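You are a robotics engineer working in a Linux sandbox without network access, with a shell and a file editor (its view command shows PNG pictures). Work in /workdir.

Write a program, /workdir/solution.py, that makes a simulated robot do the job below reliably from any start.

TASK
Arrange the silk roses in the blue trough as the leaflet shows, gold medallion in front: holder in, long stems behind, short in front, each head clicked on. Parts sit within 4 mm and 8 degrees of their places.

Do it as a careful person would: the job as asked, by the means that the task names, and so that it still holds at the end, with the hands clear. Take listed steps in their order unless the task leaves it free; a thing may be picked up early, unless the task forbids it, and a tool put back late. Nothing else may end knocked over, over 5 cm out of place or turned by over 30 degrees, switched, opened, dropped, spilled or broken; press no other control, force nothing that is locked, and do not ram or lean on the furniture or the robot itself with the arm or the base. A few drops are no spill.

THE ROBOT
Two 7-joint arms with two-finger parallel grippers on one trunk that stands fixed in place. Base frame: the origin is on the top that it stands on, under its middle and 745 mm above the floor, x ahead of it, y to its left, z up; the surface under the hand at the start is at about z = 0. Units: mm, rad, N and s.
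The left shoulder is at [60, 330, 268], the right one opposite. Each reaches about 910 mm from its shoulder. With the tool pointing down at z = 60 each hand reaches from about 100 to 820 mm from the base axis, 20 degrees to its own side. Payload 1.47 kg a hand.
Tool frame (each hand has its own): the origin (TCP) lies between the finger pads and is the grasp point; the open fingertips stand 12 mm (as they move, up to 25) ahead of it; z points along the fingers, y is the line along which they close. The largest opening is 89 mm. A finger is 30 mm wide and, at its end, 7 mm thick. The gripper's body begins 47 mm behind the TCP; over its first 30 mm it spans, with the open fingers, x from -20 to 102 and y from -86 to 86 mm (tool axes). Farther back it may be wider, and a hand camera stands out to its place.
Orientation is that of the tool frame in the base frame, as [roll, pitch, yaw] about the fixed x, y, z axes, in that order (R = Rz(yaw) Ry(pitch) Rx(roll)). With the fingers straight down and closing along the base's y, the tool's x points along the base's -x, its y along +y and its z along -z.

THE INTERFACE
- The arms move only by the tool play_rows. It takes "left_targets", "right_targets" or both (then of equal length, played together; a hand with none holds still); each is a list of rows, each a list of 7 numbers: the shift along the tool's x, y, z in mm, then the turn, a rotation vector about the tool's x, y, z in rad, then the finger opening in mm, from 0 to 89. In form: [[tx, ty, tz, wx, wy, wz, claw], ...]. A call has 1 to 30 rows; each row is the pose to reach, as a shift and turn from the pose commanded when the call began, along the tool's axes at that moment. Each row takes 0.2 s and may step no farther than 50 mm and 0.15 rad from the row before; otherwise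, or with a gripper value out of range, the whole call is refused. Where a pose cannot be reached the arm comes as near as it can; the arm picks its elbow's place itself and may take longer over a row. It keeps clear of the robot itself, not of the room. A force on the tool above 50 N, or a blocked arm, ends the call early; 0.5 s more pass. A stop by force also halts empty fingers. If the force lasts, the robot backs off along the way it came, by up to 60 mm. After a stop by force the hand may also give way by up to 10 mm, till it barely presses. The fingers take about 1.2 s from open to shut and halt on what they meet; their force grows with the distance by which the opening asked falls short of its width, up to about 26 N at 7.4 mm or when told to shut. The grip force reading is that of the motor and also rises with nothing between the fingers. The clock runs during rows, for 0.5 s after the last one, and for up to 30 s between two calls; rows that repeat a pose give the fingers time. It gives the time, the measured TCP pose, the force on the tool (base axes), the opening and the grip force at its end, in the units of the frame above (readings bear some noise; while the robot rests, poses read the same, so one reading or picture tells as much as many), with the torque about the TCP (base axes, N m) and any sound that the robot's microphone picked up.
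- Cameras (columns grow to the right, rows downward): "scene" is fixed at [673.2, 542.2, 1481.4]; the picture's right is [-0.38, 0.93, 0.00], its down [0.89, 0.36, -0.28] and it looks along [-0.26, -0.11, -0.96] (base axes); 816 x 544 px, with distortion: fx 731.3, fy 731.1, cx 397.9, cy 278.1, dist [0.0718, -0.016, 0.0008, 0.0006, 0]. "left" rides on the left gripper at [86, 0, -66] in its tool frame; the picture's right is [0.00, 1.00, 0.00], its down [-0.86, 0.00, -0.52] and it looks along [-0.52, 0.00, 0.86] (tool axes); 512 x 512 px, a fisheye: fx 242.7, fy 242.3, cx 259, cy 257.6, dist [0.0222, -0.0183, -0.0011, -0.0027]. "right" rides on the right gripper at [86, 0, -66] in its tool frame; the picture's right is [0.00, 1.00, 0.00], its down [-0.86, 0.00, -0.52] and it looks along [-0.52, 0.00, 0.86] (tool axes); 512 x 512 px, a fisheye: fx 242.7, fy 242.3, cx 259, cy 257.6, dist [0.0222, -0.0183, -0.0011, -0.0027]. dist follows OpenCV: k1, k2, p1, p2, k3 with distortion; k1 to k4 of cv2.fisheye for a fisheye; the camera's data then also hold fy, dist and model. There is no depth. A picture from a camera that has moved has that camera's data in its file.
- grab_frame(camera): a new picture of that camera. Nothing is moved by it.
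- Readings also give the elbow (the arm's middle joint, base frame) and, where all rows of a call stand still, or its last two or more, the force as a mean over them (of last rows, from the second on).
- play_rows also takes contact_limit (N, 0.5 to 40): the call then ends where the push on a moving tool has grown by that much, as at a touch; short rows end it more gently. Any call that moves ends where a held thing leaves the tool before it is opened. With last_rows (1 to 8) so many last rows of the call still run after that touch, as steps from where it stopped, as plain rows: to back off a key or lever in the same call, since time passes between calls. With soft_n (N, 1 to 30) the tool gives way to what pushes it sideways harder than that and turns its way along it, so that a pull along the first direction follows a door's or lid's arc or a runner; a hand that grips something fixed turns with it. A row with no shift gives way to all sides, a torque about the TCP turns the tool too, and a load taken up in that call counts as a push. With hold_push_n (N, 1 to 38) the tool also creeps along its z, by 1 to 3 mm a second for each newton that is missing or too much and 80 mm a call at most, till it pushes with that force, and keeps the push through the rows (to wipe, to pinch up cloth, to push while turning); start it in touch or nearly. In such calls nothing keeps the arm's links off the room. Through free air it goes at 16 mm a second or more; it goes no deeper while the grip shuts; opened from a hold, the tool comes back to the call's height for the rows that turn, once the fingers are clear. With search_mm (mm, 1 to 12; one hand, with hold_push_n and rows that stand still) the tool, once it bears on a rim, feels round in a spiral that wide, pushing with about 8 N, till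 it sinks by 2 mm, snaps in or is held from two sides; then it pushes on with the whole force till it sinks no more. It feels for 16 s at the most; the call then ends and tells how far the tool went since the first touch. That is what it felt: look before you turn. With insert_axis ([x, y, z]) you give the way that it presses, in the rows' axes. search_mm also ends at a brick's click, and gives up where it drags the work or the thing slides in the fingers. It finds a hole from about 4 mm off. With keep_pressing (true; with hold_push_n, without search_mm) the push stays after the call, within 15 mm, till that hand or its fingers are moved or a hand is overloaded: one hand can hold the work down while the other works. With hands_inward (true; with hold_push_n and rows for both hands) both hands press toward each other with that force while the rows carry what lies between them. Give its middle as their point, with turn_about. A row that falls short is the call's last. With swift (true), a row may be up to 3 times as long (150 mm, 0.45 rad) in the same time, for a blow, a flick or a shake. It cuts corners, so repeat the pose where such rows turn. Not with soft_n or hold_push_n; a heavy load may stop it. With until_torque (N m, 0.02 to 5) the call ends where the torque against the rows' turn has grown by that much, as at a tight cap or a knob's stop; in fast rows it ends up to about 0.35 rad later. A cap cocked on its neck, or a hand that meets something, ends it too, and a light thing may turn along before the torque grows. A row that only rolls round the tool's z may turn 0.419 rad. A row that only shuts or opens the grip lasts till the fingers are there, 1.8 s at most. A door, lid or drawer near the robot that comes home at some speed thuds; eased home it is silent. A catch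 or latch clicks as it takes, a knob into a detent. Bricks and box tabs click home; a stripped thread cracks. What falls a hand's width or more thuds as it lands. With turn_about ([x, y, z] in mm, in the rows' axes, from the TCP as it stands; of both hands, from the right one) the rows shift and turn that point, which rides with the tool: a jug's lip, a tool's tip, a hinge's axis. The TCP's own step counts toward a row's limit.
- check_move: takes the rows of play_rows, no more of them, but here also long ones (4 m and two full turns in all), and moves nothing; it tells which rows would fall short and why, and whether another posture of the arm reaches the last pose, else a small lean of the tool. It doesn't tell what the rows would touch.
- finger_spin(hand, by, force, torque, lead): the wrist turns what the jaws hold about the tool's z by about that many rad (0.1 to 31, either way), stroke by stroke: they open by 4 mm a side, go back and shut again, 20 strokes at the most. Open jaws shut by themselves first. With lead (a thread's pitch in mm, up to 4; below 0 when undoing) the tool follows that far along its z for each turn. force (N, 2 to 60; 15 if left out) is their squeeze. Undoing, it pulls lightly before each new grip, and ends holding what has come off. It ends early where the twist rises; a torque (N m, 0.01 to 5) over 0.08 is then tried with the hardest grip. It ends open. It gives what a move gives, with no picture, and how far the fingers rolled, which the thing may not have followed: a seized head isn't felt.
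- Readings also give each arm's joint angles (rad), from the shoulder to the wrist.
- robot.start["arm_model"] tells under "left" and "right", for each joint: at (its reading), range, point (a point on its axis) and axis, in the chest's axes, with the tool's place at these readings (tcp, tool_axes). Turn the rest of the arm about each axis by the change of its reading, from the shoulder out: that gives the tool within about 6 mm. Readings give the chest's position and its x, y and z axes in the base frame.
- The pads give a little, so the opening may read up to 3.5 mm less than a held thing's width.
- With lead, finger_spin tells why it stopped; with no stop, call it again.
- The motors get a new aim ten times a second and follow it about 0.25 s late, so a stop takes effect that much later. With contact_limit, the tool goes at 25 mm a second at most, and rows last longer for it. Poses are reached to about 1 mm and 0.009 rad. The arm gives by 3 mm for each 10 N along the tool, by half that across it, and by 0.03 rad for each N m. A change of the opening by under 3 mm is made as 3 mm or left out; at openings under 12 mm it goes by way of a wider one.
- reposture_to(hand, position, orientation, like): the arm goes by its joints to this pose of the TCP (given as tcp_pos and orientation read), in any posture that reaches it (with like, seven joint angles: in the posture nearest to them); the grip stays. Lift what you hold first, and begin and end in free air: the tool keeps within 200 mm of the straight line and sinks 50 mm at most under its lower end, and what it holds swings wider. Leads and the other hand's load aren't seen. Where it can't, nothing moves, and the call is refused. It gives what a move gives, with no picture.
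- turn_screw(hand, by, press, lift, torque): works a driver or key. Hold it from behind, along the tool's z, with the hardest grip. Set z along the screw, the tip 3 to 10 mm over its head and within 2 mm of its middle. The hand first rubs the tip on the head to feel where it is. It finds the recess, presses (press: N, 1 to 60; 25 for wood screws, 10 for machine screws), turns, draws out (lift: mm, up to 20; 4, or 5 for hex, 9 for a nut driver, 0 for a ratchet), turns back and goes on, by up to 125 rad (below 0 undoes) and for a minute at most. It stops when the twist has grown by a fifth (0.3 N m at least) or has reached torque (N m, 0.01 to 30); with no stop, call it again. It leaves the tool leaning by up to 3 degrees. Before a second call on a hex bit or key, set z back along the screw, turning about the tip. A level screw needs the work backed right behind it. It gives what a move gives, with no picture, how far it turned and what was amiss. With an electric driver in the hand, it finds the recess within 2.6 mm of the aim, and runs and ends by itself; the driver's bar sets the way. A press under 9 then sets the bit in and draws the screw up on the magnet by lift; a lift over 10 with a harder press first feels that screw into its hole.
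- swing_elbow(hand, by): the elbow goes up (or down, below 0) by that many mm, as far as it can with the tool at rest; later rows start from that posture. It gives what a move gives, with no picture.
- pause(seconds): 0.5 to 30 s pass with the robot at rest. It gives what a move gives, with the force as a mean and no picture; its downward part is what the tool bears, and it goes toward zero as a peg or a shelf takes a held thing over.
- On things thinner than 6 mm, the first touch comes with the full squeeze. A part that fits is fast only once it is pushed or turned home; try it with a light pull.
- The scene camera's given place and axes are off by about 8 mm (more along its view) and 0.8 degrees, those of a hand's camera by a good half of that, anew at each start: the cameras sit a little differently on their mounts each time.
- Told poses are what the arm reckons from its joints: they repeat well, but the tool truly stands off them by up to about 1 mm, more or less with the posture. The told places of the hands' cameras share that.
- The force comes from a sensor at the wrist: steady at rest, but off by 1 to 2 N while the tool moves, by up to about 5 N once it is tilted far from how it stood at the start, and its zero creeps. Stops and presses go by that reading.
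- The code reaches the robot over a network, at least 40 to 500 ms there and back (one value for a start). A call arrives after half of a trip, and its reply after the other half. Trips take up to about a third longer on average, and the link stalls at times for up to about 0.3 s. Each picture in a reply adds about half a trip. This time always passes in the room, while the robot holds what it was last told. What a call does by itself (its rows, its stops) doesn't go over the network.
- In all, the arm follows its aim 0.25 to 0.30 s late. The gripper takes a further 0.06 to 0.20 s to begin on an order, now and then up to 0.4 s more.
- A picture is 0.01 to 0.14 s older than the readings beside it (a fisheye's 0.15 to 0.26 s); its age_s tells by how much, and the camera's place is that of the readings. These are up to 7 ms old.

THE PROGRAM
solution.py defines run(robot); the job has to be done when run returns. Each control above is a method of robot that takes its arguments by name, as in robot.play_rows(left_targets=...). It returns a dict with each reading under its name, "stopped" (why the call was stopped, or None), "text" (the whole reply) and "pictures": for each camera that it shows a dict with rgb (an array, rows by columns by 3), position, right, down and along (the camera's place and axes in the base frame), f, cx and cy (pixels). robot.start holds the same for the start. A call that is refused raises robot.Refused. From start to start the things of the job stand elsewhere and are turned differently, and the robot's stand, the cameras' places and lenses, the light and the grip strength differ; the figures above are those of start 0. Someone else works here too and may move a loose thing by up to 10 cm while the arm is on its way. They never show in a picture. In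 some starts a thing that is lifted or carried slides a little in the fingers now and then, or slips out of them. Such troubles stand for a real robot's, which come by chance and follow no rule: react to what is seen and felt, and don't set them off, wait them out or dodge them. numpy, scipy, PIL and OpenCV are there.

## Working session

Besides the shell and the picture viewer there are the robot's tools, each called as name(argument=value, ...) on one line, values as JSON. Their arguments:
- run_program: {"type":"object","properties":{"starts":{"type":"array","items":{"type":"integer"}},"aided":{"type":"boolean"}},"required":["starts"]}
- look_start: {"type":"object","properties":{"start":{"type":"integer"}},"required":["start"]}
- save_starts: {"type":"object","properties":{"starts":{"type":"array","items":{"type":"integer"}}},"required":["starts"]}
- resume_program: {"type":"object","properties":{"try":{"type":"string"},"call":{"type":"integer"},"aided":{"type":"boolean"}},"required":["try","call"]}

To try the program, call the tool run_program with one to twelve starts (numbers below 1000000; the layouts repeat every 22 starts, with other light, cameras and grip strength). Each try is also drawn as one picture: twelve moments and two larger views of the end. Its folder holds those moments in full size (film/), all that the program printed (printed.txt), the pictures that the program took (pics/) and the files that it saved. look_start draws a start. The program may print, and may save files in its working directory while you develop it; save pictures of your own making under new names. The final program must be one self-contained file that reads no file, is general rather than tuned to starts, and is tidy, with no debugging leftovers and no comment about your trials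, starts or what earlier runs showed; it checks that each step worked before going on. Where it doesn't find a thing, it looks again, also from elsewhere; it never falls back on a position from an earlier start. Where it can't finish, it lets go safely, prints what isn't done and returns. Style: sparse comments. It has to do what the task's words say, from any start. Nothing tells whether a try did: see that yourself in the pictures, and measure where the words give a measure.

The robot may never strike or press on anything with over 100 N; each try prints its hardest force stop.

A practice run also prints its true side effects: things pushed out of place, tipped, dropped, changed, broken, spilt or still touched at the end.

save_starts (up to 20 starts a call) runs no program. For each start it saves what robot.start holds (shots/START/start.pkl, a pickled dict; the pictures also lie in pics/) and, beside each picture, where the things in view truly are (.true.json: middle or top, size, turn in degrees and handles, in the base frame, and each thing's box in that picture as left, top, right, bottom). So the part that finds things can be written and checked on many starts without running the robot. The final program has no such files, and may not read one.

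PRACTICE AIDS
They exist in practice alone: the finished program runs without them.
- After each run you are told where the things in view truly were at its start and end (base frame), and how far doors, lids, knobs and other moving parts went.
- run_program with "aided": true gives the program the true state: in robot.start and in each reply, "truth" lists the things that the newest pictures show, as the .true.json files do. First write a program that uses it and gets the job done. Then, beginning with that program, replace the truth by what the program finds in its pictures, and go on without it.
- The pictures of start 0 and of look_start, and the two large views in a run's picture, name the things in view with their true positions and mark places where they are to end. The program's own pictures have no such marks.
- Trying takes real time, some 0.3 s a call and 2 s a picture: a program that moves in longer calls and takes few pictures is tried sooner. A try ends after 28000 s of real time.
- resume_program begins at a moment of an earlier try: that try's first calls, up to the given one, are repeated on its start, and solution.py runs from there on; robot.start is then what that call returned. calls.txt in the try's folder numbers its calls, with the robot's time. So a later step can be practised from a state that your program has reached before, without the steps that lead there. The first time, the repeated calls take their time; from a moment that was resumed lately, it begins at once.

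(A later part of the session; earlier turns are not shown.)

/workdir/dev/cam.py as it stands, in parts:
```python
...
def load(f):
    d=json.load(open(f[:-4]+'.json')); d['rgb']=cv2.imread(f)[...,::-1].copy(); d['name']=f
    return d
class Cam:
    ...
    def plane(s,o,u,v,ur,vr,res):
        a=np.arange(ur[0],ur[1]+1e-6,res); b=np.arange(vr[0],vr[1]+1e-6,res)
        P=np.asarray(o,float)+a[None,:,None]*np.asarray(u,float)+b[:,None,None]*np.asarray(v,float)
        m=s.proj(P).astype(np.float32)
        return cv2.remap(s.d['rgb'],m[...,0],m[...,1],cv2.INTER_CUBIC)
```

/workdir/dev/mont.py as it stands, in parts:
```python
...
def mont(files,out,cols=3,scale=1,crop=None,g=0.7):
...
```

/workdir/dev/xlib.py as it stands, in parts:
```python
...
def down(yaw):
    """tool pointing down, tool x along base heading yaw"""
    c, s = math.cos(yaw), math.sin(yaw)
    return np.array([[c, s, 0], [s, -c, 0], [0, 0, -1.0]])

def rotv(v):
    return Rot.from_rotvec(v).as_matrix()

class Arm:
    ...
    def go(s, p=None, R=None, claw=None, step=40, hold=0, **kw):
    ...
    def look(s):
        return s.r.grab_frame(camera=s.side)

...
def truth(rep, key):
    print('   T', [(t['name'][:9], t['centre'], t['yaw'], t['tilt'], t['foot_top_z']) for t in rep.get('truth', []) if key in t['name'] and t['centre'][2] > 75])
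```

```bash
cd /workdir; cat runs/010_start3/printed.txt | grep -v STOP | sed -e "s/stopped in row \([0-9]*\).*as the tool got/stop\1/" -e "s/\['stopped', 'text', 'time_s', 'truth', 'pictures'\]//" | cut -c1-260
```

```text
left go [276.  206.6 187.2] at [276.5 206.2 205. ] F [0.3 0.4 0.8] gap 48.3
   X ["stop7"] ['stopped', 'text', 'time_s', "left joints allow a turn about the tool's z of", 'stopped in row 7 (left hand)', 'truth', 'pictures']
left go [276.  206.6 219.2] at [276.1 206.5 219. ] F [ 0.1  0.6 -0.3] gap 48.3
   X [] ['stopped', 'text', 'time_s', "left joints allow a turn about the tool's z of", 'truth', 'pictures']
   T [('long rose', [276.0, 207.0, 108.0], 90.0, 0, [44.0, 172.0]), ('pink silk', [276.0, 207.0, 198.0], 90.0, 1, [177.0, 220.0])]
left go [276.  206.6 187.2] at [276.3 206.2 205.2] F [0.1 0.5 0.6] gap 48.3
   X ["stop7"] ['stopped', 'text', 'time_s', "left joints allow a turn about the tool's z of", 'stopped in row 7 (left hand)', 'truth', 'pictures']
left go [276.  206.6 219.2] at [275.2 207.1 219.1] F [ 0.1  0.5 -0.3] gap 48.3
   X [] ['stopped', 'text', 'time_s', "left joints allow a turn about the tool's z of", 'truth', 'pictures']
   T [('long rose', [276.0, 207.0, 108.0], 90.0, 0, [44.0, 172.0]), ('pink silk', [275.0, 207.0, 198.0], 90.0, 1, [177.0, 220.0])]
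left go [276.  206.6 187.2] at [276.4 206.3 204.8] F [0.1 0.4 1.4] gap 48.3
   X ["stop8"] ['stopped', 'text', 'time_s', "left joints allow a turn about the tool's z of", 'stopped in row 8 (left hand)', 'truth', 'pictures']
left go [276.  206.6 219.2] at [275.4 207.2 219.1] F [ 0.1  0.5 -0.4] gap 48.3
   X [] ['stopped', 'text', 'time_s', "left joints allow a turn about the tool's z of", 'truth', 'pictures']
   T [('long rose', [276.0, 207.0, 108.0], 90.0, 0, [44.0, 172.0]), ('pink silk', [275.0, 207.0, 198.0], 90.0, 2, [177.0, 220.0])]
left go [276.  206.6 187.2] at [276.5 206.3 204.9] F [0.2 0.6 1.3] gap 48.3
   X ["stop9"] ['stopped', 'text', 'time_s', "left joints allow a turn about the tool's z of", 'stopped in row 9 (left hand)', 'truth', 'pictures']
left go [276.  206.6 219.2] at [274.6 208.  218.5] F [ 0.4  0.4 -0.4] gap 48.3
   X [] ['stopped', 'text', 'time_s', "left joints allow a turn about the tool's z of", 'truth', 'pictures']
   T [('long rose', [276.0, 207.0, 108.0], 90.0, 0, [44.0, 172.0]), ('pink silk', [275.0, 208.0, 198.0], 90.0, 2, [177.0, 219.0])]
left go [276.  206.6 187.2] at [275.4 207.1 204.9] F [0.2 0.4 1.7] gap 48.3
   X ["stop9"] ['stopped', 'text', 'time_s', "left joints allow a turn about the tool's z of", 'stopped in row 9 (left hand)', 'truth', 'pictures']
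left go [276.  206.6 219.2] at [275.  207.  218.9] F [ 0.2  0.5 -0.4] gap 48.3
   X [] ['stopped', 'text', 'time_s', "left joints allow a turn about the tool's z of", 'truth', 'pictures']
   T [('long rose', [276.0, 207.0, 108.0], 90.0, 0, [44.0, 172.0]), ('pink silk', [275.0, 207.0, 198.0], 90.0, 2, [177.0, 220.0])]
left go [276.  206.6 187.2] at [278.4 205.3 205. ] F [0.  0.6 2. ] gap 48.3
   X ["stop10"] ['stopped', 'text', 'time_s', "left joints allow a turn about the tool's z of", 'stopped in row 10 (left hand)', 'truth', 'pictures']
left go [276.  206.6 219.2] at [275.7 207.1 218.1] F [ 0.1  0.4 -0.4] gap 48.3
   X [] ['stopped', 'text', 'time_s', "left joints allow a turn about the tool's z of", 'truth', 'pictures']
   T [('long rose', [276.0, 207.0, 108.0], 90.0, 0, [44.0, 172.0]), ('pink silk', [276.0, 207.0, 198.0], 89.0, 2, [176.0, 219.0])]
left go [276.  206.6 187.2] at [280.3 203.7 205.2] F [-0.2  0.4  2.7] gap 48.3
   X ["stop11"] ['stopped', 'text', 'time_s', "left joints allow a turn about the tool's z of", 'stopped in row 11 (left hand)', 'truth', 'pictures']
left go [276.  206.6 219.2] at [275.8 206.9 217.6] F [ 0.2  0.3 -0.4] gap 48.3
   X [] ['stopped', 'text', 'time_s', "left joints allow a turn about the tool's z of", 'truth', 'pictures']
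   T [('long rose', [278.0, 206.0, 108.0], 91.0, 2, [44.0, 173.0]), ('pink silk', [277.0, 207.0, 197.0], 89.0, 3, [175.0, 219.0])]
```

```bash
cd /workdir; cat >> dev/xlib.py <<'EOF'
def extra(rep):
    x = [l[:200] for l in rep['text'].split('\n') if not l.startswith(('right_', 'left_', 'chest', 'time', 'left joints', 'right joints', 'stopped in row'))]
    if x: print('   X', x)
EOF
sed -i "s/            print('STOP'.*/            pass/" dev/xlib.py
cat > dev/e6.py <<'EOF'
def run(robot):
    L = Arm(robot, 'left')
    yaw = math.radians(89); Z = np.array([0, 0, 1.])
    B = np.array([276.3, 207, 0])
    K = np.array([414, 528, 0.])
    L.go(K + 250 * Z, down(yaw), claw=75)
    L.go(K + 110 * Z)
    L.go(K + 62 * Z, step=10)
    L.go(claw=0, hold=2)
    extra(L.go(K + 90 * Z, step=5))
    L.go(K + 260 * Z, step=20)
    L.go(B + 260 * Z, step=20)
    L.go(B + 220 * Z, step=20); truth(L.look(), 'rose')
    p0 = L.cp.copy()
    for n in (2, 6, 12, 20, 30):
        extra(L.go(p0 - 32 * Z, step=3, contact_limit=n)); truth(L.look(), 'rose')
        extra(L.go(p0, step=5, contact_limit=30)); truth(L.look(), 'rose')
EOF
cat dev/xlib.py dev/e6.py > solution.py
```

```text
(no output)
```

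resume_program(try="runs/006_start3", call=43, aided=true)

```text
start 3: the program ran to its end; ended at 103 s after 29 calls; force stops 0; side effects: rose head0 is still touched; picture: runs/011_start3/film.png
truly, at the start (base frame, mm): blue flower trough middle [307.0, 272.0, 47.0], turned 89.0 degrees; green stem holder middle [452.0, 270.0, 43.0], turned 89.0 degrees; long rose stem middle [278.0, -58.0, 73.0], turned 179.0 degrees; long rose stem middle [279.0, 17.0, 73.0], turned 179.0 degrees; long rose stem middle [280.0, 92.0, 73.0], turned 179.0 degrees; short rose stem middle [408.0, -59.0, 56.0], turned 179.0 degrees; short rose stem middle [409.0, 16.0, 56.0], turned 179.0 degrees; short rose stem middle [410.0, 91.0, 56.0], turned 179.0 degrees; white silk rose middle [414.0, 528.0, 42.0], turned 89.0 degrees; red silk rose middle [293.0, 447.0, 42.0], turned 89.0 degrees; white silk rose middle [295.0, 611.0, 42.0], turned 89.0 degrees; pink silk rose middle [413.0, 446.0, 42.0], turned 89.0 degrees; yellow silk rose middle [415.0, 610.0, 42.0], turned 89.0 degrees; pink silk rose middle [294.0, 529.0, 42.0], turned 89.0 degrees; brown work board middle [352.0, 271.0, 16.0], turned 89.0 degrees; rose leaflet middle [11.0, 619.0, 133.0], turned 72.0 degrees
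truly, at the end (base frame, mm): blue flower trough middle [307.0, 272.0, 47.0], turned 89.0 degrees; green stem holder middle [305.0, 273.0, 70.0], turned 89.0 degrees; long rose stem middle [278.0, -58.0, 73.0], turned 179.0 degrees; long rose stem middle [279.0, 17.0, 73.0], turned 179.0 degrees; long rose stem middle [276.0, 208.0, 123.0], turned 90.0 degrees; short rose stem middle [408.0, -59.0, 56.0], turned 179.0 degrees; short rose stem middle [409.0, 16.0, 56.0], turned 179.0 degrees; short rose stem middle [410.0, 91.0, 56.0], turned 179.0 degrees; white silk rose middle [277.0, 208.0, 199.0], turned 89.0 degrees; red silk rose middle [293.0, 447.0, 42.0], turned 89.0 degrees; white silk rose middle [295.0, 611.0, 42.0], turned 89.0 degrees; pink silk rose middle [413.0, 446.0, 42.0], turned 89.0 degrees; yellow silk rose middle [415.0, 610.0, 42.0], turned 89.0 degrees; pink silk rose middle [294.0, 529.0, 42.0], turned 89.0 degrees; brown work board middle [352.0, 271.0, 16.0], turned 89.0 degrees
   T [('long rose', [276.0, 207.0, 108.0], 90.0, 0, [44.0, 172.0]), ('white sil', [276.0, 207.0, 199.0], 90.0, 0, [178.0, 220.0])]
left go [276.3 207.  188. ] at [276.7 206.7 206.8] F [0.3 0.4 0.5] gap 48.7
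   T [('long rose', [276.0, 207.0, 108.0], 90.0, 0, [44.0, 172.0]), ('white sil', [277.0, 207.0, 186.0], 90.0, 0, [165.0, 207.0])]
left go [276.3 207.  220. ] at [276.6 207.  219.8] F [ 0.1  0.3 -0.3] gap 48.7
   T [('long rose', [276.0, 207.0, 108.0], 90.0, 0, [44.0, 172.0]), ('white sil', [276.0, 207.0, 199.0], 90.0, 0, [178.0, 219.0])]
left go [276.3 207.  188. ] at [276.5 206.8 206.7] F [0.3 0.4 1.3] gap 48.7
   T [('long rose', [276.0, 207.0, 108.0], 90.0, 0, [44.0, 172.0]), ('white sil', [276.0, 207.0, 186.0], 90.0, 0, [165.0, 206.0])]
left go [276.3 207.  220. ] at [275.9 207.6 220.1] F [ 0.1  0.3 -0.2] gap 48.7
   T [('long rose', [276.0, 207.0, 108.0], 90.0, 0, [44.0, 172.0]), ('white sil', [276.0, 208.0, 199.0], 90.0, 0, [178.0, 220.0])]
left go [276.3 207.  188. ] at [276.5 206.9 206.6] F [0.  0.4 2.6] gap 48.7
   T [('long rose', [276.0, 207.0, 108.0], 90.0, 0, [44.0, 172.0]), ('white sil', [277.0, 207.0, 186.0], 89.0, 0, [165.0, 206.0])]
left go [276.3 207.  220. ] at [275.9 207.4 219.5] F [ 0.1  0.4 -0.2] gap 48.7
   T [('long rose', [276.0, 207.0, 108.0], 90.0, 1, [44.0, 172.0]), ('white sil', [276.0, 208.0, 199.0], 89.0, 0, [178.0, 219.0])]
left go [276.3 207.  188. ] at [278.3 205.8 205.5] F [-0.5  0.5  1.8] gap 48.7
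   X ['heard: snap']
   T [('long rose', [278.0, 206.0, 108.0], 90.0, 0, [44.0, 172.0]), ('white sil', [278.0, 206.0, 185.0], 89.0, 0, [164.0, 205.0])]
left go [276.3 207.  220. ] at [276.4 207.  219.1] F [ 0.2  0.5 -0.3] gap 48.7
   T [('long rose', [277.0, 207.0, 122.0], 90.0, 0, [57.0, 186.0]), ('white sil', [277.0, 207.0, 198.0], 89.0, 0, [178.0, 219.0])]
left go [276.3 207.  188. ] at [281.3 203.5 204.7] F [0.  0.6 1.9] gap 48.3
   T [('long rose', [279.0, 206.0, 108.0], 90.0, 2, [43.0, 173.0]), ('white sil', [281.0, 204.0, 184.0], 89.0, 2, [163.0, 206.0])]
left go [276.3 207.  220. ] at [276.6 207.5 219.1] F [ 2.8 -0.4 -1. ] gap 48.3
   T [('long rose', [276.0, 208.0, 122.0], 90.0, 0, [58.0, 187.0]), ('white sil', [277.0, 208.0, 199.0], 89.0, 1, [178.0, 220.0])]
```

```bash
cd /workdir; head -12 runs/011_start3/printed.txt | cut -c1-260
```

```text
   T [('long rose', [276.0, 207.0, 108.0], 90.0, 0, [44.0, 172.0]), ('white sil', [276.0, 207.0, 199.0], 90.0, 0, [178.0, 220.0])]
left go [276.3 207.  188. ] at [276.7 206.7 206.8] F [0.3 0.4 0.5] gap 48.7
   T [('long rose', [276.0, 207.0, 108.0], 90.0, 0, [44.0, 172.0]), ('white sil', [277.0, 207.0, 186.0], 90.0, 0, [165.0, 207.0])]
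left go [276.3 207.  220. ] at [276.6 207.  219.8] F [ 0.1  0.3 -0.3] gap 48.7
   T [('long rose', [276.0, 207.0, 108.0], 90.0, 0, [44.0, 172.0]), ('white sil', [276.0, 207.0, 199.0], 90.0, 0, [178.0, 219.0])]
left go [276.3 207.  188. ] at [276.5 206.8 206.7] F [0.3 0.4 1.3] gap 48.7
   T [('long rose', [276.0, 207.0, 108.0], 90.0, 0, [44.0, 172.0]), ('white sil', [276.0, 207.0, 186.0], 90.0, 0, [165.0, 206.0])]
left go [276.3 207.  220. ] at [275.9 207.6 220.1] F [ 0.1  0.3 -0.2] gap 48.7
   T [('long rose', [276.0, 207.0, 108.0], 90.0, 0, [44.0, 172.0]), ('white sil', [276.0, 208.0, 199.0], 90.0, 0, [178.0, 220.0])]
left go [276.3 207.  188. ] at [276.5 206.9 206.6] F [0.  0.4 2.6] gap 48.7
   T [('long rose', [276.0, 207.0, 108.0], 90.0, 0, [44.0, 172.0]), ('white sil', [277.0, 207.0, 186.0], 89.0, 0, [165.0, 206.0])]
left go [276.3 207.  220. ] at [275.9 207.4 219.5] F [ 0.1  0.4 -0.2] gap 48.7
```

```bash
cd /workdir; cat > dev/e7.py <<'EOF'
def run(robot):
    L = Arm(robot, 'left'); Rr = Arm(robot, 'right')
    yaw = math.radians(89); Z = np.array([0, 0, 1.]); hp = math.pi / 2
    B = np.array([276.3, 207, 0])
    K = np.array([293, 447, 0.])
    L.go(K + 250 * Z, down(yaw), claw=75)
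    L.go(K + 110 * Z)
    L.go(K + 52 * Z, step=10)
    L.go(claw=0, hold=2); L.look()
    L.go(K + 90 * Z, step=5)
    L.go(K + 260 * Z, step=20)
    L.go([400, 260, 260], down(hp), step=20)
    Rr.go([550, -300, 330], down(1)); Rr.go([550, -300, 330], down(-1))
    R = rotv([0.75, 0, 0]) @ down(-hp)
    Rr.go([400, -20, 330], down(-hp))
    Rr.go([400, 20, 345], R); Rr.look()
    L.go([400, 230, 260], down(0)); Rr.look()
    L.go([400, 130, 335], down(0)); Rr.look()
    L.go([400, 230, 260], down(0))
    Rr.go([400, -130, 330], down(-hp))
    L.go(B + 260 * Z, down(0.7), step=20)
    L.go(B + 210 * Z, step=20); truth(L.look(), 'rose')
    p0 = L.cp.copy()
    for n in (3, 14, 16, 18, 20, 24):
        extra(L.go(p0 - 32 * Z, step=3, contact_limit=n))
        extra(L.go(p0, step=5, contact_limit=30))
    truth(L.look(), 'rose')
EOF
cat dev/xlib.py dev/e7.py > solution.py
```

```text
(no output)
```

resume_program(try="runs/006_start3", call=43, aided=true)

```text
start 3: the program ran to its end; ended at 130 s after 35 calls; force stops 0; side effects: rose head1 is still touched; picture: runs/012_start3/film.png
truly, at the start (base frame, mm): blue flower trough middle [307.0, 272.0, 47.0], turned 89.0 degrees; green stem holder middle [452.0, 270.0, 43.0], turned 89.0 degrees; long rose stem middle [278.0, -58.0, 73.0], turned 179.0 degrees; long rose stem middle [279.0, 17.0, 73.0], turned 179.0 degrees; long rose stem middle [280.0, 92.0, 73.0], turned 179.0 degrees; short rose stem middle [408.0, -59.0, 56.0], turned 179.0 degrees; short rose stem middle [409.0, 16.0, 56.0], turned 179.0 degrees; short rose stem middle [410.0, 91.0, 56.0], turned 179.0 degrees; white silk rose middle [414.0, 528.0, 42.0], turned 89.0 degrees; red silk rose middle [293.0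, 447.0, 42.0], turned 89.0 degrees; white silk rose middle [295.0, 611.0, 42.0], turned 89.0 degrees; pink silk rose middle [413.0, 446.0, 42.0], turned 89.0 degrees; yellow silk rose middle [415.0, 610.0, 42.0], turned 89.0 degrees; pink silk rose middle [294.0, 529.0, 42.0], turned 89.0 degrees; brown work board middle [352.0, 271.0, 16.0], turned 89.0 degrees; rose leaflet middle [11.0, 619.0, 133.0], turned 72.0 degrees
truly, at the end (base frame, mm): blue flower trough middle [307.0, 272.0, 47.0], turned 89.0 degrees; green stem holder middle [305.0, 274.0, 70.0], turned 89.0 degrees; long rose stem middle [278.0, -58.0, 73.0], turned 179.0 degrees; long rose stem middle [279.0, 17.0, 73.0], turned 179.0 degrees; long rose stem middle [276.0, 208.0, 124.0], turned 90.0 degrees; short rose stem middle [408.0, -59.0, 56.0], turned 179.0 degrees; short rose stem middle [409.0, 16.0, 56.0], turned 179.0 degrees; short rose stem middle [410.0, 91.0, 56.0], turned 179.0 degrees; white silk rose middle [414.0, 528.0, 42.0], turned 89.0 degrees; red silk rose middle [278.0, 207.0, 201.0], turned 41.0 degrees; white silk rose middle [295.0, 611.0, 42.0], turned 89.0 degrees; pink silk rose middle [413.0, 446.0, 42.0], turned 89.0 degrees; yellow silk rose middle [415.0, 610.0, 42.0], turned 89.0 degrees; pink silk rose middle [294.0, 529.0, 42.0], turned 89.0 degrees; brown work board middle [352.0, 271.0, 16.0], turned 89.0 degrees
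   T [('long rose', [276.0, 207.0, 108.0], 90.0, 0, [44.0, 172.0]), ('red silk ', [276.0, 207.0, 200.0], 40.0, 0, [179.0, 221.0])]
left go [276.3 207.  178. ] at [276.9 206.4 195.8] F [0.3 0.6 1.1] gap 48.3
left go [276.3 207.  210. ] at [275.6 207.3 209.9] F [ 0.1  0.5 -0.3] gap 48.3
left go [276.3 207.  178. ] at [276.4 206.4 194.3] F [0.  0.6 0.9] gap 48.3
   X ['heard: snap']
left go [276.3 207.  210. ] at [275.6 207.4 210.3] F [ 0.2  0.3 -0.6] gap 48.3
left go [276.3 207.  178. ] at [277.  206.6 194.5] F [0.1 0.5 1.6] gap 48.3
left go [276.3 207.  210. ] at [275.1 208.7 209.5] F [ 1.  -0.3 -0.3] gap 48.3
left go [276.3 207.  178. ] at [276.  207.8 194.4] F [0.4 0.6 2.6] gap 48.3
left go [276.3 207.  210. ] at [274.5 208.3 209.4] F [ 1.   0.  -0.4] gap 48.3
left go [276.3 207.  178. ] at [275.4 207.9 194.4] F [0.3 0.3 2.1] gap 48.3
left go [276.3 207.  210. ] at [275.  207.6 209.5] F [ 0.3  0.4 -0.4] gap 48.3
left go [276.3 207.  178. ] at [278.1 205.  193.7] F [0.2 0.3 1.7] gap 48.3
left go [276.3 207.  210. ] at [277.5 206.9 209.8] F [ 1.4 -1.8 -1.2] gap 48.3
   T [('long rose', [276.0, 208.0, 124.0], 90.0, 1, [60.0, 189.0]), ('red silk ', [277.0, 207.0, 201.0], 41.0, 1, [180.0, 222.0])]
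```

```bash
cd /workdir; ls runs/012_start3/pics/*png | tr '\n' ' '; cat > dev/t2.py <<'EOF'
import sys; sys.path.insert(0,'dev')
from cam import *; from mont import *
f=sorted(x for x in glob.glob('runs/012_start3/pics/*right.png') if '000' not in x)
out=[]
for x,o,rng,res in zip(f,[[400,260,260],[400,230,260],[400,130,335]],[((-120,120),(-230,60))]*2+[((-48,48),(-60,56))],[.5,.5,.2]):
    c=Cam(load(x)); im=c.plane(o,[1,0,0],[0,0,-1],rng[0],rng[1],res)[...,::-1].copy()
    im=br(im); st=20 if res>.3 else 10
    for a in range(-240,241,st):
        X=int((a-rng[0][0])/res); Y=int((a-rng[1][0])/res)
        cv2.line(im,(X,0),(X,8),(0,0,255)); cv2.putText(im,str(a),(X-10,20),0,.35,(0,0,255))
        cv2.line(im,(0,Y),(8,Y),(0,0,255)); cv2.putText(im,str(a),(10,Y+4),0,.35,(0,0,255))
        for b in range(-240,241,st): cv2.circle(im,(X,int((b-rng[1][0])/res)),1,(0,0,255),-1)
    out.append(im)
mont(out,'v/a.png',3,1,g=0)
EOF
python3 dev/t2.py
```

```text
runs/012_start3/pics/055_left.png runs/012_start3/pics/061_left.png runs/012_start3/pics/072_right.png runs/012_start3/pics/075_right.png runs/012_start3/pics/077_right.png runs/012_start3/pics/083_left.png runs/012_start3/pics/100_left.png 
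```

View /workdir/v/a.png

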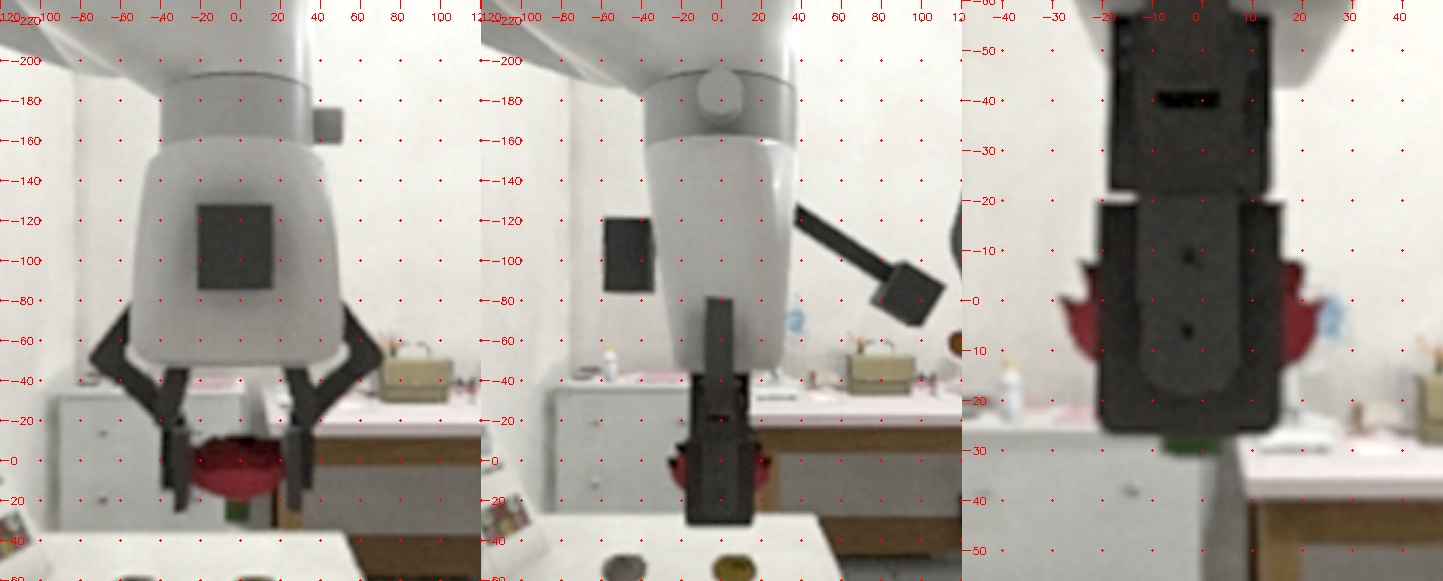

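```bash
cd /workdir; cat > dev/aid.py <<'EOF'
import math, json
import numpy as np
from scipy.spatial.transform import Rotation as Rot
Z = np.array([0, 0, 1.]); hp = math.pi / 2
def wrap(a, period=2 * math.pi): return (a + period / 2) % period - period / 2
def down(yaw):
    c, s = math.cos(yaw), math.sin(yaw)
    return np.array([[c, s, 0], [s, -c, 0], [0, 0, -1.0]])
def dirv(a): return np.array([math.cos(a), math.sin(a), 0])
LOG = []; TR = {}
class Lost(Exception): pass
class Arm:
    def __init__(s, robot, side):
        s.r, s.side = robot, side
        s.take(robot.start); s.cp = s.p.copy(); s.claw = 89
        s.yaw = math.pi + wrap(math.atan2(s.R[1, 0], s.R[0, 0]) - math.pi)
    def take(s, rep):
        s.rep = rep
        s.p = np.array(rep[s.side + '_tcp_pos'], float)
        s.R = Rot.from_euler('xyz', rep[s.side + '_orientation']).as_matrix()
        s.gap = rep[s.side + '_finger_gap']; s.F = np.array(rep[s.side + '_ft_force'], float)
        s.q = np.array(rep[s.side + '_joint angles'], float)
        x = [l[:220] for l in rep['text'].split('\n') if not l.startswith(('right_', 'left_', 'chest', 'time', 'left joints', 'right joints')) and 'changed by as much' not in l and 'snap' not in l and 'picture' not in l]
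        if x: print('  X', rep['time_s'], x)
    def go(s, p=None, yaw=None, claw=None, step=30, hold=0, **kw):
        p = s.cp if p is None else np.array(p, float); yaw = s.yaw if yaw is None else yaw
        claw = s.claw if claw is None else claw
        d = down(s.yaw).T @ (p - s.cp); w = s.yaw - yaw
        n = min(28, max(1, math.ceil(np.linalg.norm(d) / step), math.ceil(abs(w) / .14)))
        rows = [[float(x) for x in list(d * k / n) + [0, 0, w * k / n, claw]] for k in range(1, n + 1)]
        rep = s.r.play_rows(**{s.side + '_targets': rows + [rows[-1]] * hold}, **kw)
        s.take(rep); s.claw = claw
        if rep['stopped']:
            e = p - s.cp; t = np.clip((s.p - s.cp) @ e / (e @ e + 1e-9), 0, 1)
            s.cp = s.cp + t * e; s.yaw += t * (yaw - s.yaw)
        else:
            s.cp, s.yaw = p.copy(), yaw
            if np.linalg.norm(s.p - p) > 3: print('  off', p.round(1), s.p, s.q)
        return rep
    def look(s, tag):
        rep = s.r.grab_frame(camera=s.side); s.take(rep); s.T = rep['truth']
        LOG.append(dict(tag=tag, truth=s.T, p=list(s.p), cp=list(s.cp), yaw=s.yaw, gap=s.gap, t=rep['time_s'], q=list(s.q), el=rep[s.side + '_elbow']))
        json.dump(LOG, open('log.json', 'w'))
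        return s.T
def near(T, name, p, d=1e9):
    c = [t for t in T if name in t['name'] and np.linalg.norm(np.array(t['centre'][:len(p)]) - p) < d]
    return min(c, key=lambda t: np.linalg.norm(np.array(t['centre'][:len(p)]) - p)) if c else None
def xy(t): return np.array(t['centre'][:2] + [0.])
def inhand(L, t):
    return down(L.yaw).T @ (np.array(t['centre']) - L.p), t['tilt'], wrap(math.radians(t['yaw']) - L.yaw) * 57.3
def track(L, t, tag):
    n = near(L.look(tag), t['name'], np.array(t['centre'][:2]))
    if np.linalg.norm(xy(n) - xy(t)) > 3: print('MOVED', tag, L.rep['time_s'], t['name'], t['centre'], t['yaw'], '->', n['centre'], n['yaw'], n['tilt'])
    return n
def held(L, name, ref, tag):
    T = L.look(tag); t = near(T, name, L.p + down(L.yaw) @ ref[0])
    if t is None: print('GONE', tag, L.gap); raise Lost
    h = inhand(L, t)
    if np.linalg.norm(h[0] - ref[0]) > 2.2 or abs(h[1] - ref[1]) > 2 or abs(h[2] - ref[2]) > 3:
        print('SLID', tag, L.rep['time_s'], name, 'gap', L.gap, (h[0] - ref[0]).round(1), 'tilt', ref[1], h[1], 'yaw', round(h[2] - ref[2]), t['centre'])
    if L.gap < 3: raise Lost
    return h
def run(robot):
    try: job(robot)
    except Lost:
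        L = ARM[0]; print('LOST'); p = L.cp.copy(); L.go([p[0], p[1], 270], claw=89)
        for y in (-20, 240, 500): L.go([380, y, 270], 0); T = L.look('after')
ARM = []
def job(robot):
    L = Arm(robot, 'left'); R = Arm(robot, 'right'); ARM.append(L)
    if R.p[1] > -250:
        R.go([R.p[0], R.p[1], max(R.p[2], 330)]); R.go([480, -380, 380], hp, step=40)
    L.go([L.p[0], L.p[1], max(L.p[2], 330)])
    L.go([400, 520, 330], hp, step=40)
    A = []
    for y in (560, 380, 200, 20):
        L.go([370, y, 270], 0, step=40); A += [t for t in L.look('survey') if t not in A]
    H = near(A, 'holder', [0, 0]); T = near(A, 'trough', [0, 0])
    L.go(xy(T) + 200 * Z - 40 * dirv(0), 0); T = track(L, T, 'trough')
    for a, z, o in ((0, 150, 60), (hp, 170, 40), (-hp, 140, 40)):
        if a < 0: L.go(xy(H) + 220 * Z, 0)
        L.go(xy(H) + z * Z - o * dirv(a), a); H = track(L, H, 'calib')
    for _ in range(3):
        a = -hp + wrap(math.radians(H['yaw']) + hp, math.pi)
        L.go(xy(H) + 125 * Z, a, 40); n = track(L, H, 'holder_pre')
        if np.linalg.norm(xy(n) - xy(H)) < 3: break
        H = n
    L.go(xy(H) + 81 * Z, step=8, contact_limit=5); L.go(claw=0, hold=1)
    H = track(L, H, 'holder_grip'); ref = inhand(L, H)
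    L.go(xy(H) + 185 * Z, step=15); h = held(L, 'holder', ref, 'holder_up'); T = near(L.T, 'trough', [0, 0]) or T
    b = -hp + wrap(math.radians(T['yaw']) + hp, math.pi)
    L.go(xy(T) + 185 * Z, b, step=15); h = held(L, 'holder', ref, 'holder_over'); T = near(L.T, 'trough', [0, 0]) or T
    b = -hp + wrap(math.radians(T['yaw']) + hp, math.pi)
    o = down(b) @ h[0]; o[2] = 0
    L.go(xy(T) - o + 165 * Z, b); L.go(xy(T) - o + 95 * Z, step=5, contact_limit=6); print('holder z', L.p[2]); held(L, 'holder', ref, 'holder_in')
    L.go(claw=40, hold=1); L.go(L.cp + 120 * Z); L.look('holder_done')
    def hole(T_, i, back):
        t = near(T_, 'trough', [0, 0]); h = near(T_, 'holder', [0, 0])
        y = math.radians(t['yaw']); y += wrap(math.radians(h['yaw']) - y, math.pi)
        return xy(h) + 66 * i * dirv(y) + (28 if back else -28) * dirv(y + hp), y
    HT = L.T
    for kind, back, ln in (('long', 1, 128), ('short', 0, 93)):
        for i, S in zip((-1, 0, 1), sorted([t for t in A if kind in t['name']], key=lambda t: -t['centre'][1])):
            for _ in range(3):
                a = -hp + wrap(math.radians(S['yaw']) + hp + hp, math.pi) + .44
                L.go([L.cp[0], L.cp[1], 240]); L.go(xy(S) + 240 * Z, a, 30)
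                L.go(xy(S) + (ln + 60) * Z - 20 * dirv(a)); S = track(L, S, 'stem_view')
                L.go(xy(S) + (ln + 42) * Z); n = track(L, S, 'stem_pre')
                if np.linalg.norm(xy(n) - xy(S)) < 3: break
                S = n
            L.go(xy(S) + (ln + 5) * Z, step=8, contact_limit=4); L.go(claw=0, hold=1)
            S = track(L, S, 'stem_grip'); ref = inhand(L, S)
            L.go(L.cp + 35 * Z, step=8); L.go(xy(S) + (ln + 180) * Z, step=20); h = held(L, kind, ref, 'stem_up')
            B, y = hole(HT, i, back); b = wrap(y + hp, math.pi) + .44
            L.go(B + (ln + 180) * Z, b, step=20); h = held(L, kind, ref, 'stem_over'); HT = L.T
            B2, y = hole(HT, i, back); b = wrap(y + hp, math.pi) + .44
            if np.linalg.norm(B2 - B) > 3: print('MOVED trough', B, B2); L.go(B2 + (ln + 180) * Z, b)
            B = B2
            L.go(B + (ln + 110) * Z, b, step=20); h = held(L, kind, ref, 'stem_mid'); HT = L.T; B, y = hole(HT, i, back)
            o = down(b) @ h[0]; o[2] = 0
            if np.linalg.norm(o) < 2: o *= 0
            L.go(B - o + (ln + 84) * Z, step=10); h = held(L, kind, ref, 'stem_near')
            L.go(B - o + (ln + 25) * Z, step=5, contact_limit=4); print(kind, 'z', round(L.p[2] - ln, 1))
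            if L.p[2] - ln > 50:
                L.go(B - o + (ln + 76) * Z)
                rep = L.r.play_rows(left_targets=[[0, 0, 0, 0, 0, 0, 0]] * 10, hold_push_n=6, search_mm=5); L.take(rep); L.cp = L.p.copy()
                L.go(L.cp - 40 * Z, step=5, contact_limit=4); print(kind, 'z2', round(L.p[2] - ln, 1), (L.p - B).round(1))
            L.go(claw=30, hold=1); L.go(B + 240 * Z); HT = L.look('stem_done')
    used = []
    for col, i, back in (('pink', -1, 0), ('yellow', 0, 0), ('pink', 1, 0), ('white', -1, 1), ('red', 0, 1), ('white', 1, 1)):
        K = min([t for t in A if col in t['name'] and t not in used], key=lambda t: t['centre'][1]); used.append(K)
        for _ in range(3):
            L.go([L.cp[0], L.cp[1], 260]); L.go(xy(K) + 260 * Z, hp, 70)
            L.go(xy(K) + 110 * Z); n = track(L, K, 'head_pre')
            if np.linalg.norm(xy(n) - xy(K)) < 3: break
            K = n
        L.go(xy(K) + 57 * Z, step=8, contact_limit=4); L.go(claw=0, hold=1)
        K = track(L, K, 'head_grip'); ref = inhand(L, K)
        L.go(L.cp + 20 * Z, step=5); L.go(xy(K) + 260 * Z, step=20); h = held(L, col, ref, 'head_up')
        B, y = hole(HT, i, back); b = hp + wrap(y - hp, math.pi); top = 172 if back else 137
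        L.go(B + 260 * Z, b, step=20); h = held(L, col, ref, 'head_over'); HT = L.T
        B2, y = hole(HT, i, back)
        if np.linalg.norm(B2 - B) > 3: print('MOVED trough', B, B2); b = hp + wrap(y - hp, math.pi); L.go(B2 + 260 * Z, b)
        B = B2
        L.go(B + (top + 75) * Z, step=20); h = held(L, col, ref, 'head_mid')
        S = near(L.T, 'stem', list(B[:2]) + [top - 55]); B = xy(S); print('  stem', S['centre'], S['tilt'], (B - B2).round(1))
        o = down(b) @ h[0]; o[2] = 0
        if np.linalg.norm(o) < 2: o *= 0
        L.go(B - o + (top + 42) * Z, step=10); L.go(B - o + (top + 15) * Z, step=3, contact_limit=3); z = L.p[2] - top
        if z > 33:
            rep = L.r.play_rows(left_targets=[[0, 0, 0, 0, 0, 0, 0]] * 10, hold_push_n=6, search_mm=4); L.take(rep); L.cp = L.p.copy()
            L.go(L.cp + 2 * Z); L.go(L.cp - 15 * Z, step=3, contact_limit=3); print('  z2', L.p[2] - top, (L.p - B).round(1))
        r = B - [60, 330, 0]; r /= np.linalg.norm(r); p0 = L.cp.copy()
        rep = L.go(p0 - 9 * (Z + .6 * r), step=2, contact_limit=17); print(col, 'z', round(z, 1), 'snap' in rep['text'], (L.p - p0).round(1), L.F)
        L.go([p0[0], p0[1], L.p[2] + .5]); L.go(claw=64, hold=1); L.go(B + 270 * Z); HT = L.look('head_done')
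    for y in (330, 200): L.go([370, y, 300], 0); L.look('end')
EOF
cp dev/aid.py solution.py
```

```text
(no output)
```

run_program(starts=[0,1,9,10], aided=true)

```text
start 0: the program crashed; ended at 11 s after 6 calls; force stops 0; side effects: none; picture: runs/013_start0/film.png
truly, at the start (base frame, mm): blue flower trough middle [280.0, 357.0, 47.0], turned 123.0 degrees; green stem holder middle [439.0, 349.0, 43.0], turned 93.0 degrees; long rose stem middle [286.0, 11.0, 73.0], turned -177.0 degrees; long rose stem middle [282.0, 86.0, 73.0], turned -177.0 degrees; long rose stem middle [279.0, 161.0, 73.0], turned -177.0 degrees; short rose stem middle [416.0, 17.0, 56.0], turned -177.0 degrees; short rose stem middle [412.0, 92.0, 56.0], turned -177.0 degrees; short rose stem middle [408.0, 167.0, 56.0], turned -177.0 degrees; white silk rose middle [386.0, 604.0, 42.0], turned 93.0 degrees; red silk rose middle [270.0, 516.0, 42.0], turned 93.0 degrees; white silk rose middle [262.0, 679.0, 42.0], turned 93.0 degrees; pink silk rose middle [390.0, 522.0, 42.0], turned 93.0 degrees; yellow silk rose middle [382.0, 686.0, 42.0], turned 93.0 degrees; pink silk rose middle [266.0, 598.0, 42.0], turned 93.0 degrees; brown work board middle [339.0, 344.0, 16.0], turned 93.0 degrees
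truly, at the end (base frame, mm): blue flower trough middle [280.0, 357.0, 47.0], turned 123.0 degrees; green stem holder middle [439.0, 349.0, 43.0], turned 93.0 degrees; long rose stem middle [286.0, 11.0, 73.0], turned -177.0 degrees; long rose stem middle [282.0, 86.0, 73.0], turned -177.0 degrees; long rose stem middle [279.0, 161.0, 73.0], turned -177.0 degrees; short rose stem middle [416.0, 17.0, 56.0], turned -177.0 degrees; short rose stem middle [412.0, 92.0, 56.0], turned -177.0 degrees; short rose stem middle [408.0, 167.0, 56.0], turned -177.0 degrees; white silk rose middle [386.0, 604.0, 42.0], turned 93.0 degrees; red silk rose middle [270.0, 516.0, 42.0], turned 93.0 degrees; white silk rose middle [262.0, 679.0, 42.0], turned 93.0 degrees; pink silk rose middle [390.0, 522.0, 42.0], turned 93.0 degrees; yellow silk rose middle [382.0, 686.0, 42.0], turned 93.0 degrees; pink silk rose middle [266.0, 598.0, 42.0], turned 93.0 degrees; brown work board middle [339.0, 344.0, 16.0], turned 93.0 degrees; rose leaflet middle [-14.0, 673.0, 133.0], turned 87.0 degrees
Traceback (most recent call last):
  File "solution.py", line 64, in run
    try: job(robot)
         ~~~^^^^^^^
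  File "solution.py", line 77, in job
    L.go([370, y, 270], 0, step=40); A += [t for t in L.look('survey') if t not in A]
                                                      ~~~~~~^^^^^^^^^^
  File "solution.py", line 41, in look
    rep = s.r.grab_frame(camera=s.side); s.take(rep); s.T = rep['truth']
                                         ~~~~~~^^^^^
  File "solution.py", line 19, in take
    s.p = np.array(rep[s.side + '_tcp_pos'], float)
                   ~~~^^^^^^^^^^^^^^^^^^^^^
KeyError: 'left_tcp_pos'

start 1: the program crashed; ended at 15 s after 6 calls; force stops 0; side effects: none; picture: runs/013_start1/film.png
truly, at the start (base frame, mm): blue flower trough middle [306.0, 272.0, 47.0], turned 88.0 degrees; green stem holder middle [434.0, 297.0, 43.0], turned -93.0 degrees; long rose stem middle [267.0, -57.0, 73.0], turned 178.0 degrees; long rose stem middle [270.0, 18.0, 73.0], turned 178.0 degrees; long rose stem middle [273.0, 93.0, 73.0], turned 178.0 degrees; short rose stem middle [397.0, -62.0, 56.0], turned 178.0 degrees; short rose stem middle [400.0, 13.0, 56.0], turned 178.0 degrees; short rose stem middle [403.0, 88.0, 56.0], turned 178.0 degrees; white silk rose middle [421.0, 524.0, 42.0], turned 88.0 degrees; red silk rose middle [298.0, 447.0, 42.0], turned 88.0 degrees; white silk rose middle [305.0, 611.0, 42.0], turned 88.0 degrees; pink silk rose middle [418.0, 442.0, 42.0], turned 88.0 degrees; yellow silk rose middle [425.0, 606.0, 42.0], turned 88.0 degrees; pink silk rose middle [301.0, 529.0, 42.0], turned 88.0 degrees; brown work board middle [350.0, 270.0, 16.0], turned 88.0 degrees
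truly, at the end (base frame, mm): blue flower trough middle [306.0, 272.0, 47.0], turned 88.0 degrees; green stem holder middle [434.0, 297.0, 43.0], turned -93.0 degrees; long rose stem middle [267.0, -57.0, 73.0], turned 178.0 degrees; long rose stem middle [270.0, 18.0, 73.0], turned 178.0 degrees; long rose stem middle [273.0, 93.0, 73.0], turned 178.0 degrees; short rose stem middle [397.0, -62.0, 56.0], turned 178.0 degrees; short rose stem middle [400.0, 13.0, 56.0], turned 178.0 degrees; short rose stem middle [403.0, 88.0, 56.0], turned 178.0 degrees; white silk rose middle [421.0, 524.0, 42.0], turned 88.0 degrees; red silk rose middle [298.0, 447.0, 42.0], turned 88.0 degrees; white silk rose middle [305.0, 611.0, 42.0], turned 88.0 degrees; pink silk rose middle [418.0, 442.0, 42.0], turned 88.0 degrees; yellow silk rose middle [425.0, 606.0, 42.0], turned 88.0 degrees; pink silk rose middle [301.0, 529.0, 42.0], turned 88.0 degrees; brown work board middle [350.0, 270.0, 16.0], turned 88.0 degrees
Traceback (most recent call last):
  File "solution.py", line 64, in run
    try: job(robot)
         ~~~^^^^^^^
  File "solution.py", line 77, in job
    L.go([370, y, 270], 0, step=40); A += [t for t in L.look('survey') if t not in A]
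                                                      ~~~~~~^^^^^^^^^^
  File "solution.py", line 41, in look
    rep = s.r.grab_frame(camera=s.side); s.take(rep); s.T = rep['truth']
                                         ~~~~~~^^^^^
  File "solution.py", line 19, in take
    s.p = np.array(rep[s.side + '_tcp_pos'], float)
                   ~~~^^^^^^^^^^^^^^^^^^^^^
KeyError: 'left_tcp_pos'

start 9: the program crashed; ended at 12 s after 6 calls; force stops 0; side effects: none; picture: runs/013_start9/film.png
truly, at the start (base frame, mm): blue flower trough middle [303.0, 331.0, 47.0], turned 87.0 degrees; green stem holder middle [448.0, 323.0, 43.0], turned 87.0 degrees; long rose stem middle [260.0, 3.0, 73.0], turned 177.0 degrees; long rose stem middle [264.0, 77.0, 73.0], turned 177.0 degrees; long rose stem middle [268.0, 152.0, 73.0], turned 177.0 degrees; short rose stem middle [370.0, -21.0, 56.0], turned -40.0 degrees; short rose stem middle [394.0, 70.0, 56.0], turned 177.0 degrees; short rose stem middle [396.0, 161.0, 56.0], turned 15.0 degrees; white silk rose middle [422.0, 582.0, 42.0], turned 87.0 degrees; red silk rose middle [298.0, 506.0, 42.0], turned 87.0 degrees; white silk rose middle [307.0, 670.0, 42.0], turned 87.0 degrees; pink silk rose middle [418.0, 500.0, 42.0], turned 87.0 degrees; yellow silk rose middle [427.0, 663.0, 42.0], turned 87.0 degrees; pink silk rose middle [302.0, 588.0, 42.0], turned 87.0 degrees; rose leaflet middle [-47.0, 619.0, 133.0], turned 87.0 degrees; brown work board middle [348.0, 328.0, 16.0], turned 87.0 degrees
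truly, at the end (base frame, mm): blue flower trough middle [303.0, 331.0, 47.0], turned 87.0 degrees; green stem holder middle [448.0, 323.0, 43.0], turned 87.0 degrees; long rose stem middle [260.0, 3.0, 73.0], turned 177.0 degrees; long rose stem middle [264.0, 77.0, 73.0], turned 177.0 degrees; long rose stem middle [268.0, 152.0, 73.0], turned 177.0 degrees; short rose stem middle [370.0, -21.0, 56.0], turned -40.0 degrees; short rose stem middle [394.0, 70.0, 56.0], turned 177.0 degrees; short rose stem middle [396.0, 161.0, 56.0], turned 15.0 degrees; white silk rose middle [422.0, 582.0, 42.0], turned 87.0 degrees; red silk rose middle [298.0, 506.0, 42.0], turned 87.0 degrees; white silk rose middle [307.0, 670.0, 42.0], turned 87.0 degrees; pink silk rose middle [418.0, 500.0, 42.0], turned 87.0 degrees; yellow silk rose middle [427.0, 663.0, 42.0], turned 87.0 degrees; pink silk rose middle [302.0, 588.0, 42.0], turned 87.0 degrees; brown work board middle [348.0, 328.0, 16.0], turned 87.0 degrees
Traceback (most recent call last):
  File "solution.py", line 64, in run
    try: job(robot)
         ~~~^^^^^^^
  File "solution.py", line 77, in job
    L.go([370, y, 270], 0, step=40); A += [t for t in L.look('survey') if t not in A]
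                                                      ~~~~~~^^^^^^^^^^
  File "solution.py", line 41, in look
    rep = s.r.grab_frame(camera=s.side); s.take(rep); s.T = rep['truth']
                                         ~~~~~~^^^^^
  File "solution.py", line 19, in take
    s.p = np.array(rep[s.side + '_tcp_pos'], float)
                   ~~~^^^^^^^^^^^^^^^^^^^^^
KeyError: 'left_tcp_pos'

start 10: the program crashed; ended at 13 s after 6 calls; force stops 0; side effects: none; picture: runs/013_start10/film.png
truly, at the start (base frame, mm): blue flower trough middle [257.0, 328.0, 47.0], turned -75.0 degrees; green stem holder middle [421.0, 311.0, 43.0], turned 92.0 degrees; long rose stem middle [262.0, -25.0, 73.0], turned -178.0 degrees; long rose stem middle [260.0, 50.0, 73.0], turned -178.0 degrees; long rose stem middle [257.0, 125.0, 73.0], turned -178.0 degrees; short rose stem middle [392.0, -20.0, 56.0], turned -178.0 degrees; short rose stem middle [390.0, 55.0, 56.0], turned -178.0 degrees; short rose stem middle [387.0, 130.0, 56.0], turned -178.0 degrees; white silk rose middle [372.0, 566.0, 42.0], turned 92.0 degrees; red silk rose middle [255.0, 480.0, 42.0], turned 92.0 degrees; white silk rose middle [249.0, 644.0, 42.0], turned 92.0 degrees; pink silk rose middle [374.0, 484.0, 42.0], turned 92.0 degrees; yellow silk rose middle [369.0, 648.0, 42.0], turned 92.0 degrees; pink silk rose middle [252.0, 562.0, 42.0], turned 92.0 degrees; brown work board middle [321.0, 307.0, 16.0], turned 92.0 degrees
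truly, at the end (base frame, mm): blue flower trough middle [257.0, 328.0, 47.0], turned -75.0 degrees; green stem holder middle [421.0, 311.0, 43.0], turned 92.0 degrees; long rose stem middle [262.0, -25.0, 73.0], turned -178.0 degrees; long rose stem middle [260.0, 50.0, 73.0], turned -178.0 degrees; long rose stem middle [257.0, 125.0, 73.0], turned -178.0 degrees; short rose stem middle [392.0, -20.0, 56.0], turned -178.0 degrees; short rose stem middle [390.0, 55.0, 56.0], turned -178.0 degrees; short rose stem middle [387.0, 130.0, 56.0], turned -178.0 degrees; white silk rose middle [372.0, 566.0, 42.0], turned 92.0 degrees; red silk rose middle [255.0, 480.0, 42.0], turned 92.0 degrees; white silk rose middle [249.0, 644.0, 42.0], turned 92.0 degrees; pink silk rose middle [374.0, 484.0, 42.0], turned 92.0 degrees; yellow silk rose middle [369.0, 648.0, 42.0], turned 92.0 degrees; pink silk rose middle [252.0, 562.0, 42.0], turned 92.0 degrees; brown work board middle [321.0, 307.0, 16.0], turned 92.0 degrees; rose leaflet middle [24.0, 654.0, 133.0], turned 90.0 degrees
Traceback (most recent call last):
  File "solution.py", line 64, in run
    try: job(robot)
         ~~~^^^^^^^
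  File "solution.py", line 77, in job
    L.go([370, y, 270], 0, step=40); A += [t for t in L.look('survey') if t not in A]
                                                      ~~~~~~^^^^^^^^^^
  File "solution.py", line 41, in look
    rep = s.r.grab_frame(camera=s.side); s.take(rep); s.T = rep['truth']
                                         ~~~~~~^^^^^
  File "solution.py", line 19, in take
    s.p = np.array(rep[s.side + '_tcp_pos'], float)
                   ~~~^^^^^^^^^^^^^^^^^^^^^
KeyError: 'left_tcp_pos'
```

```bash
cd /workdir; sed -i "s/rep = s.r.grab_frame(camera=s.side); s.take(rep); s.T = rep\['truth'\]/s.T = s.r.grab_frame(camera=s.side)['truth']; rep = s.rep/" dev/aid.py; cp dev/aid.py solution.py
```

```text
(no output)
```

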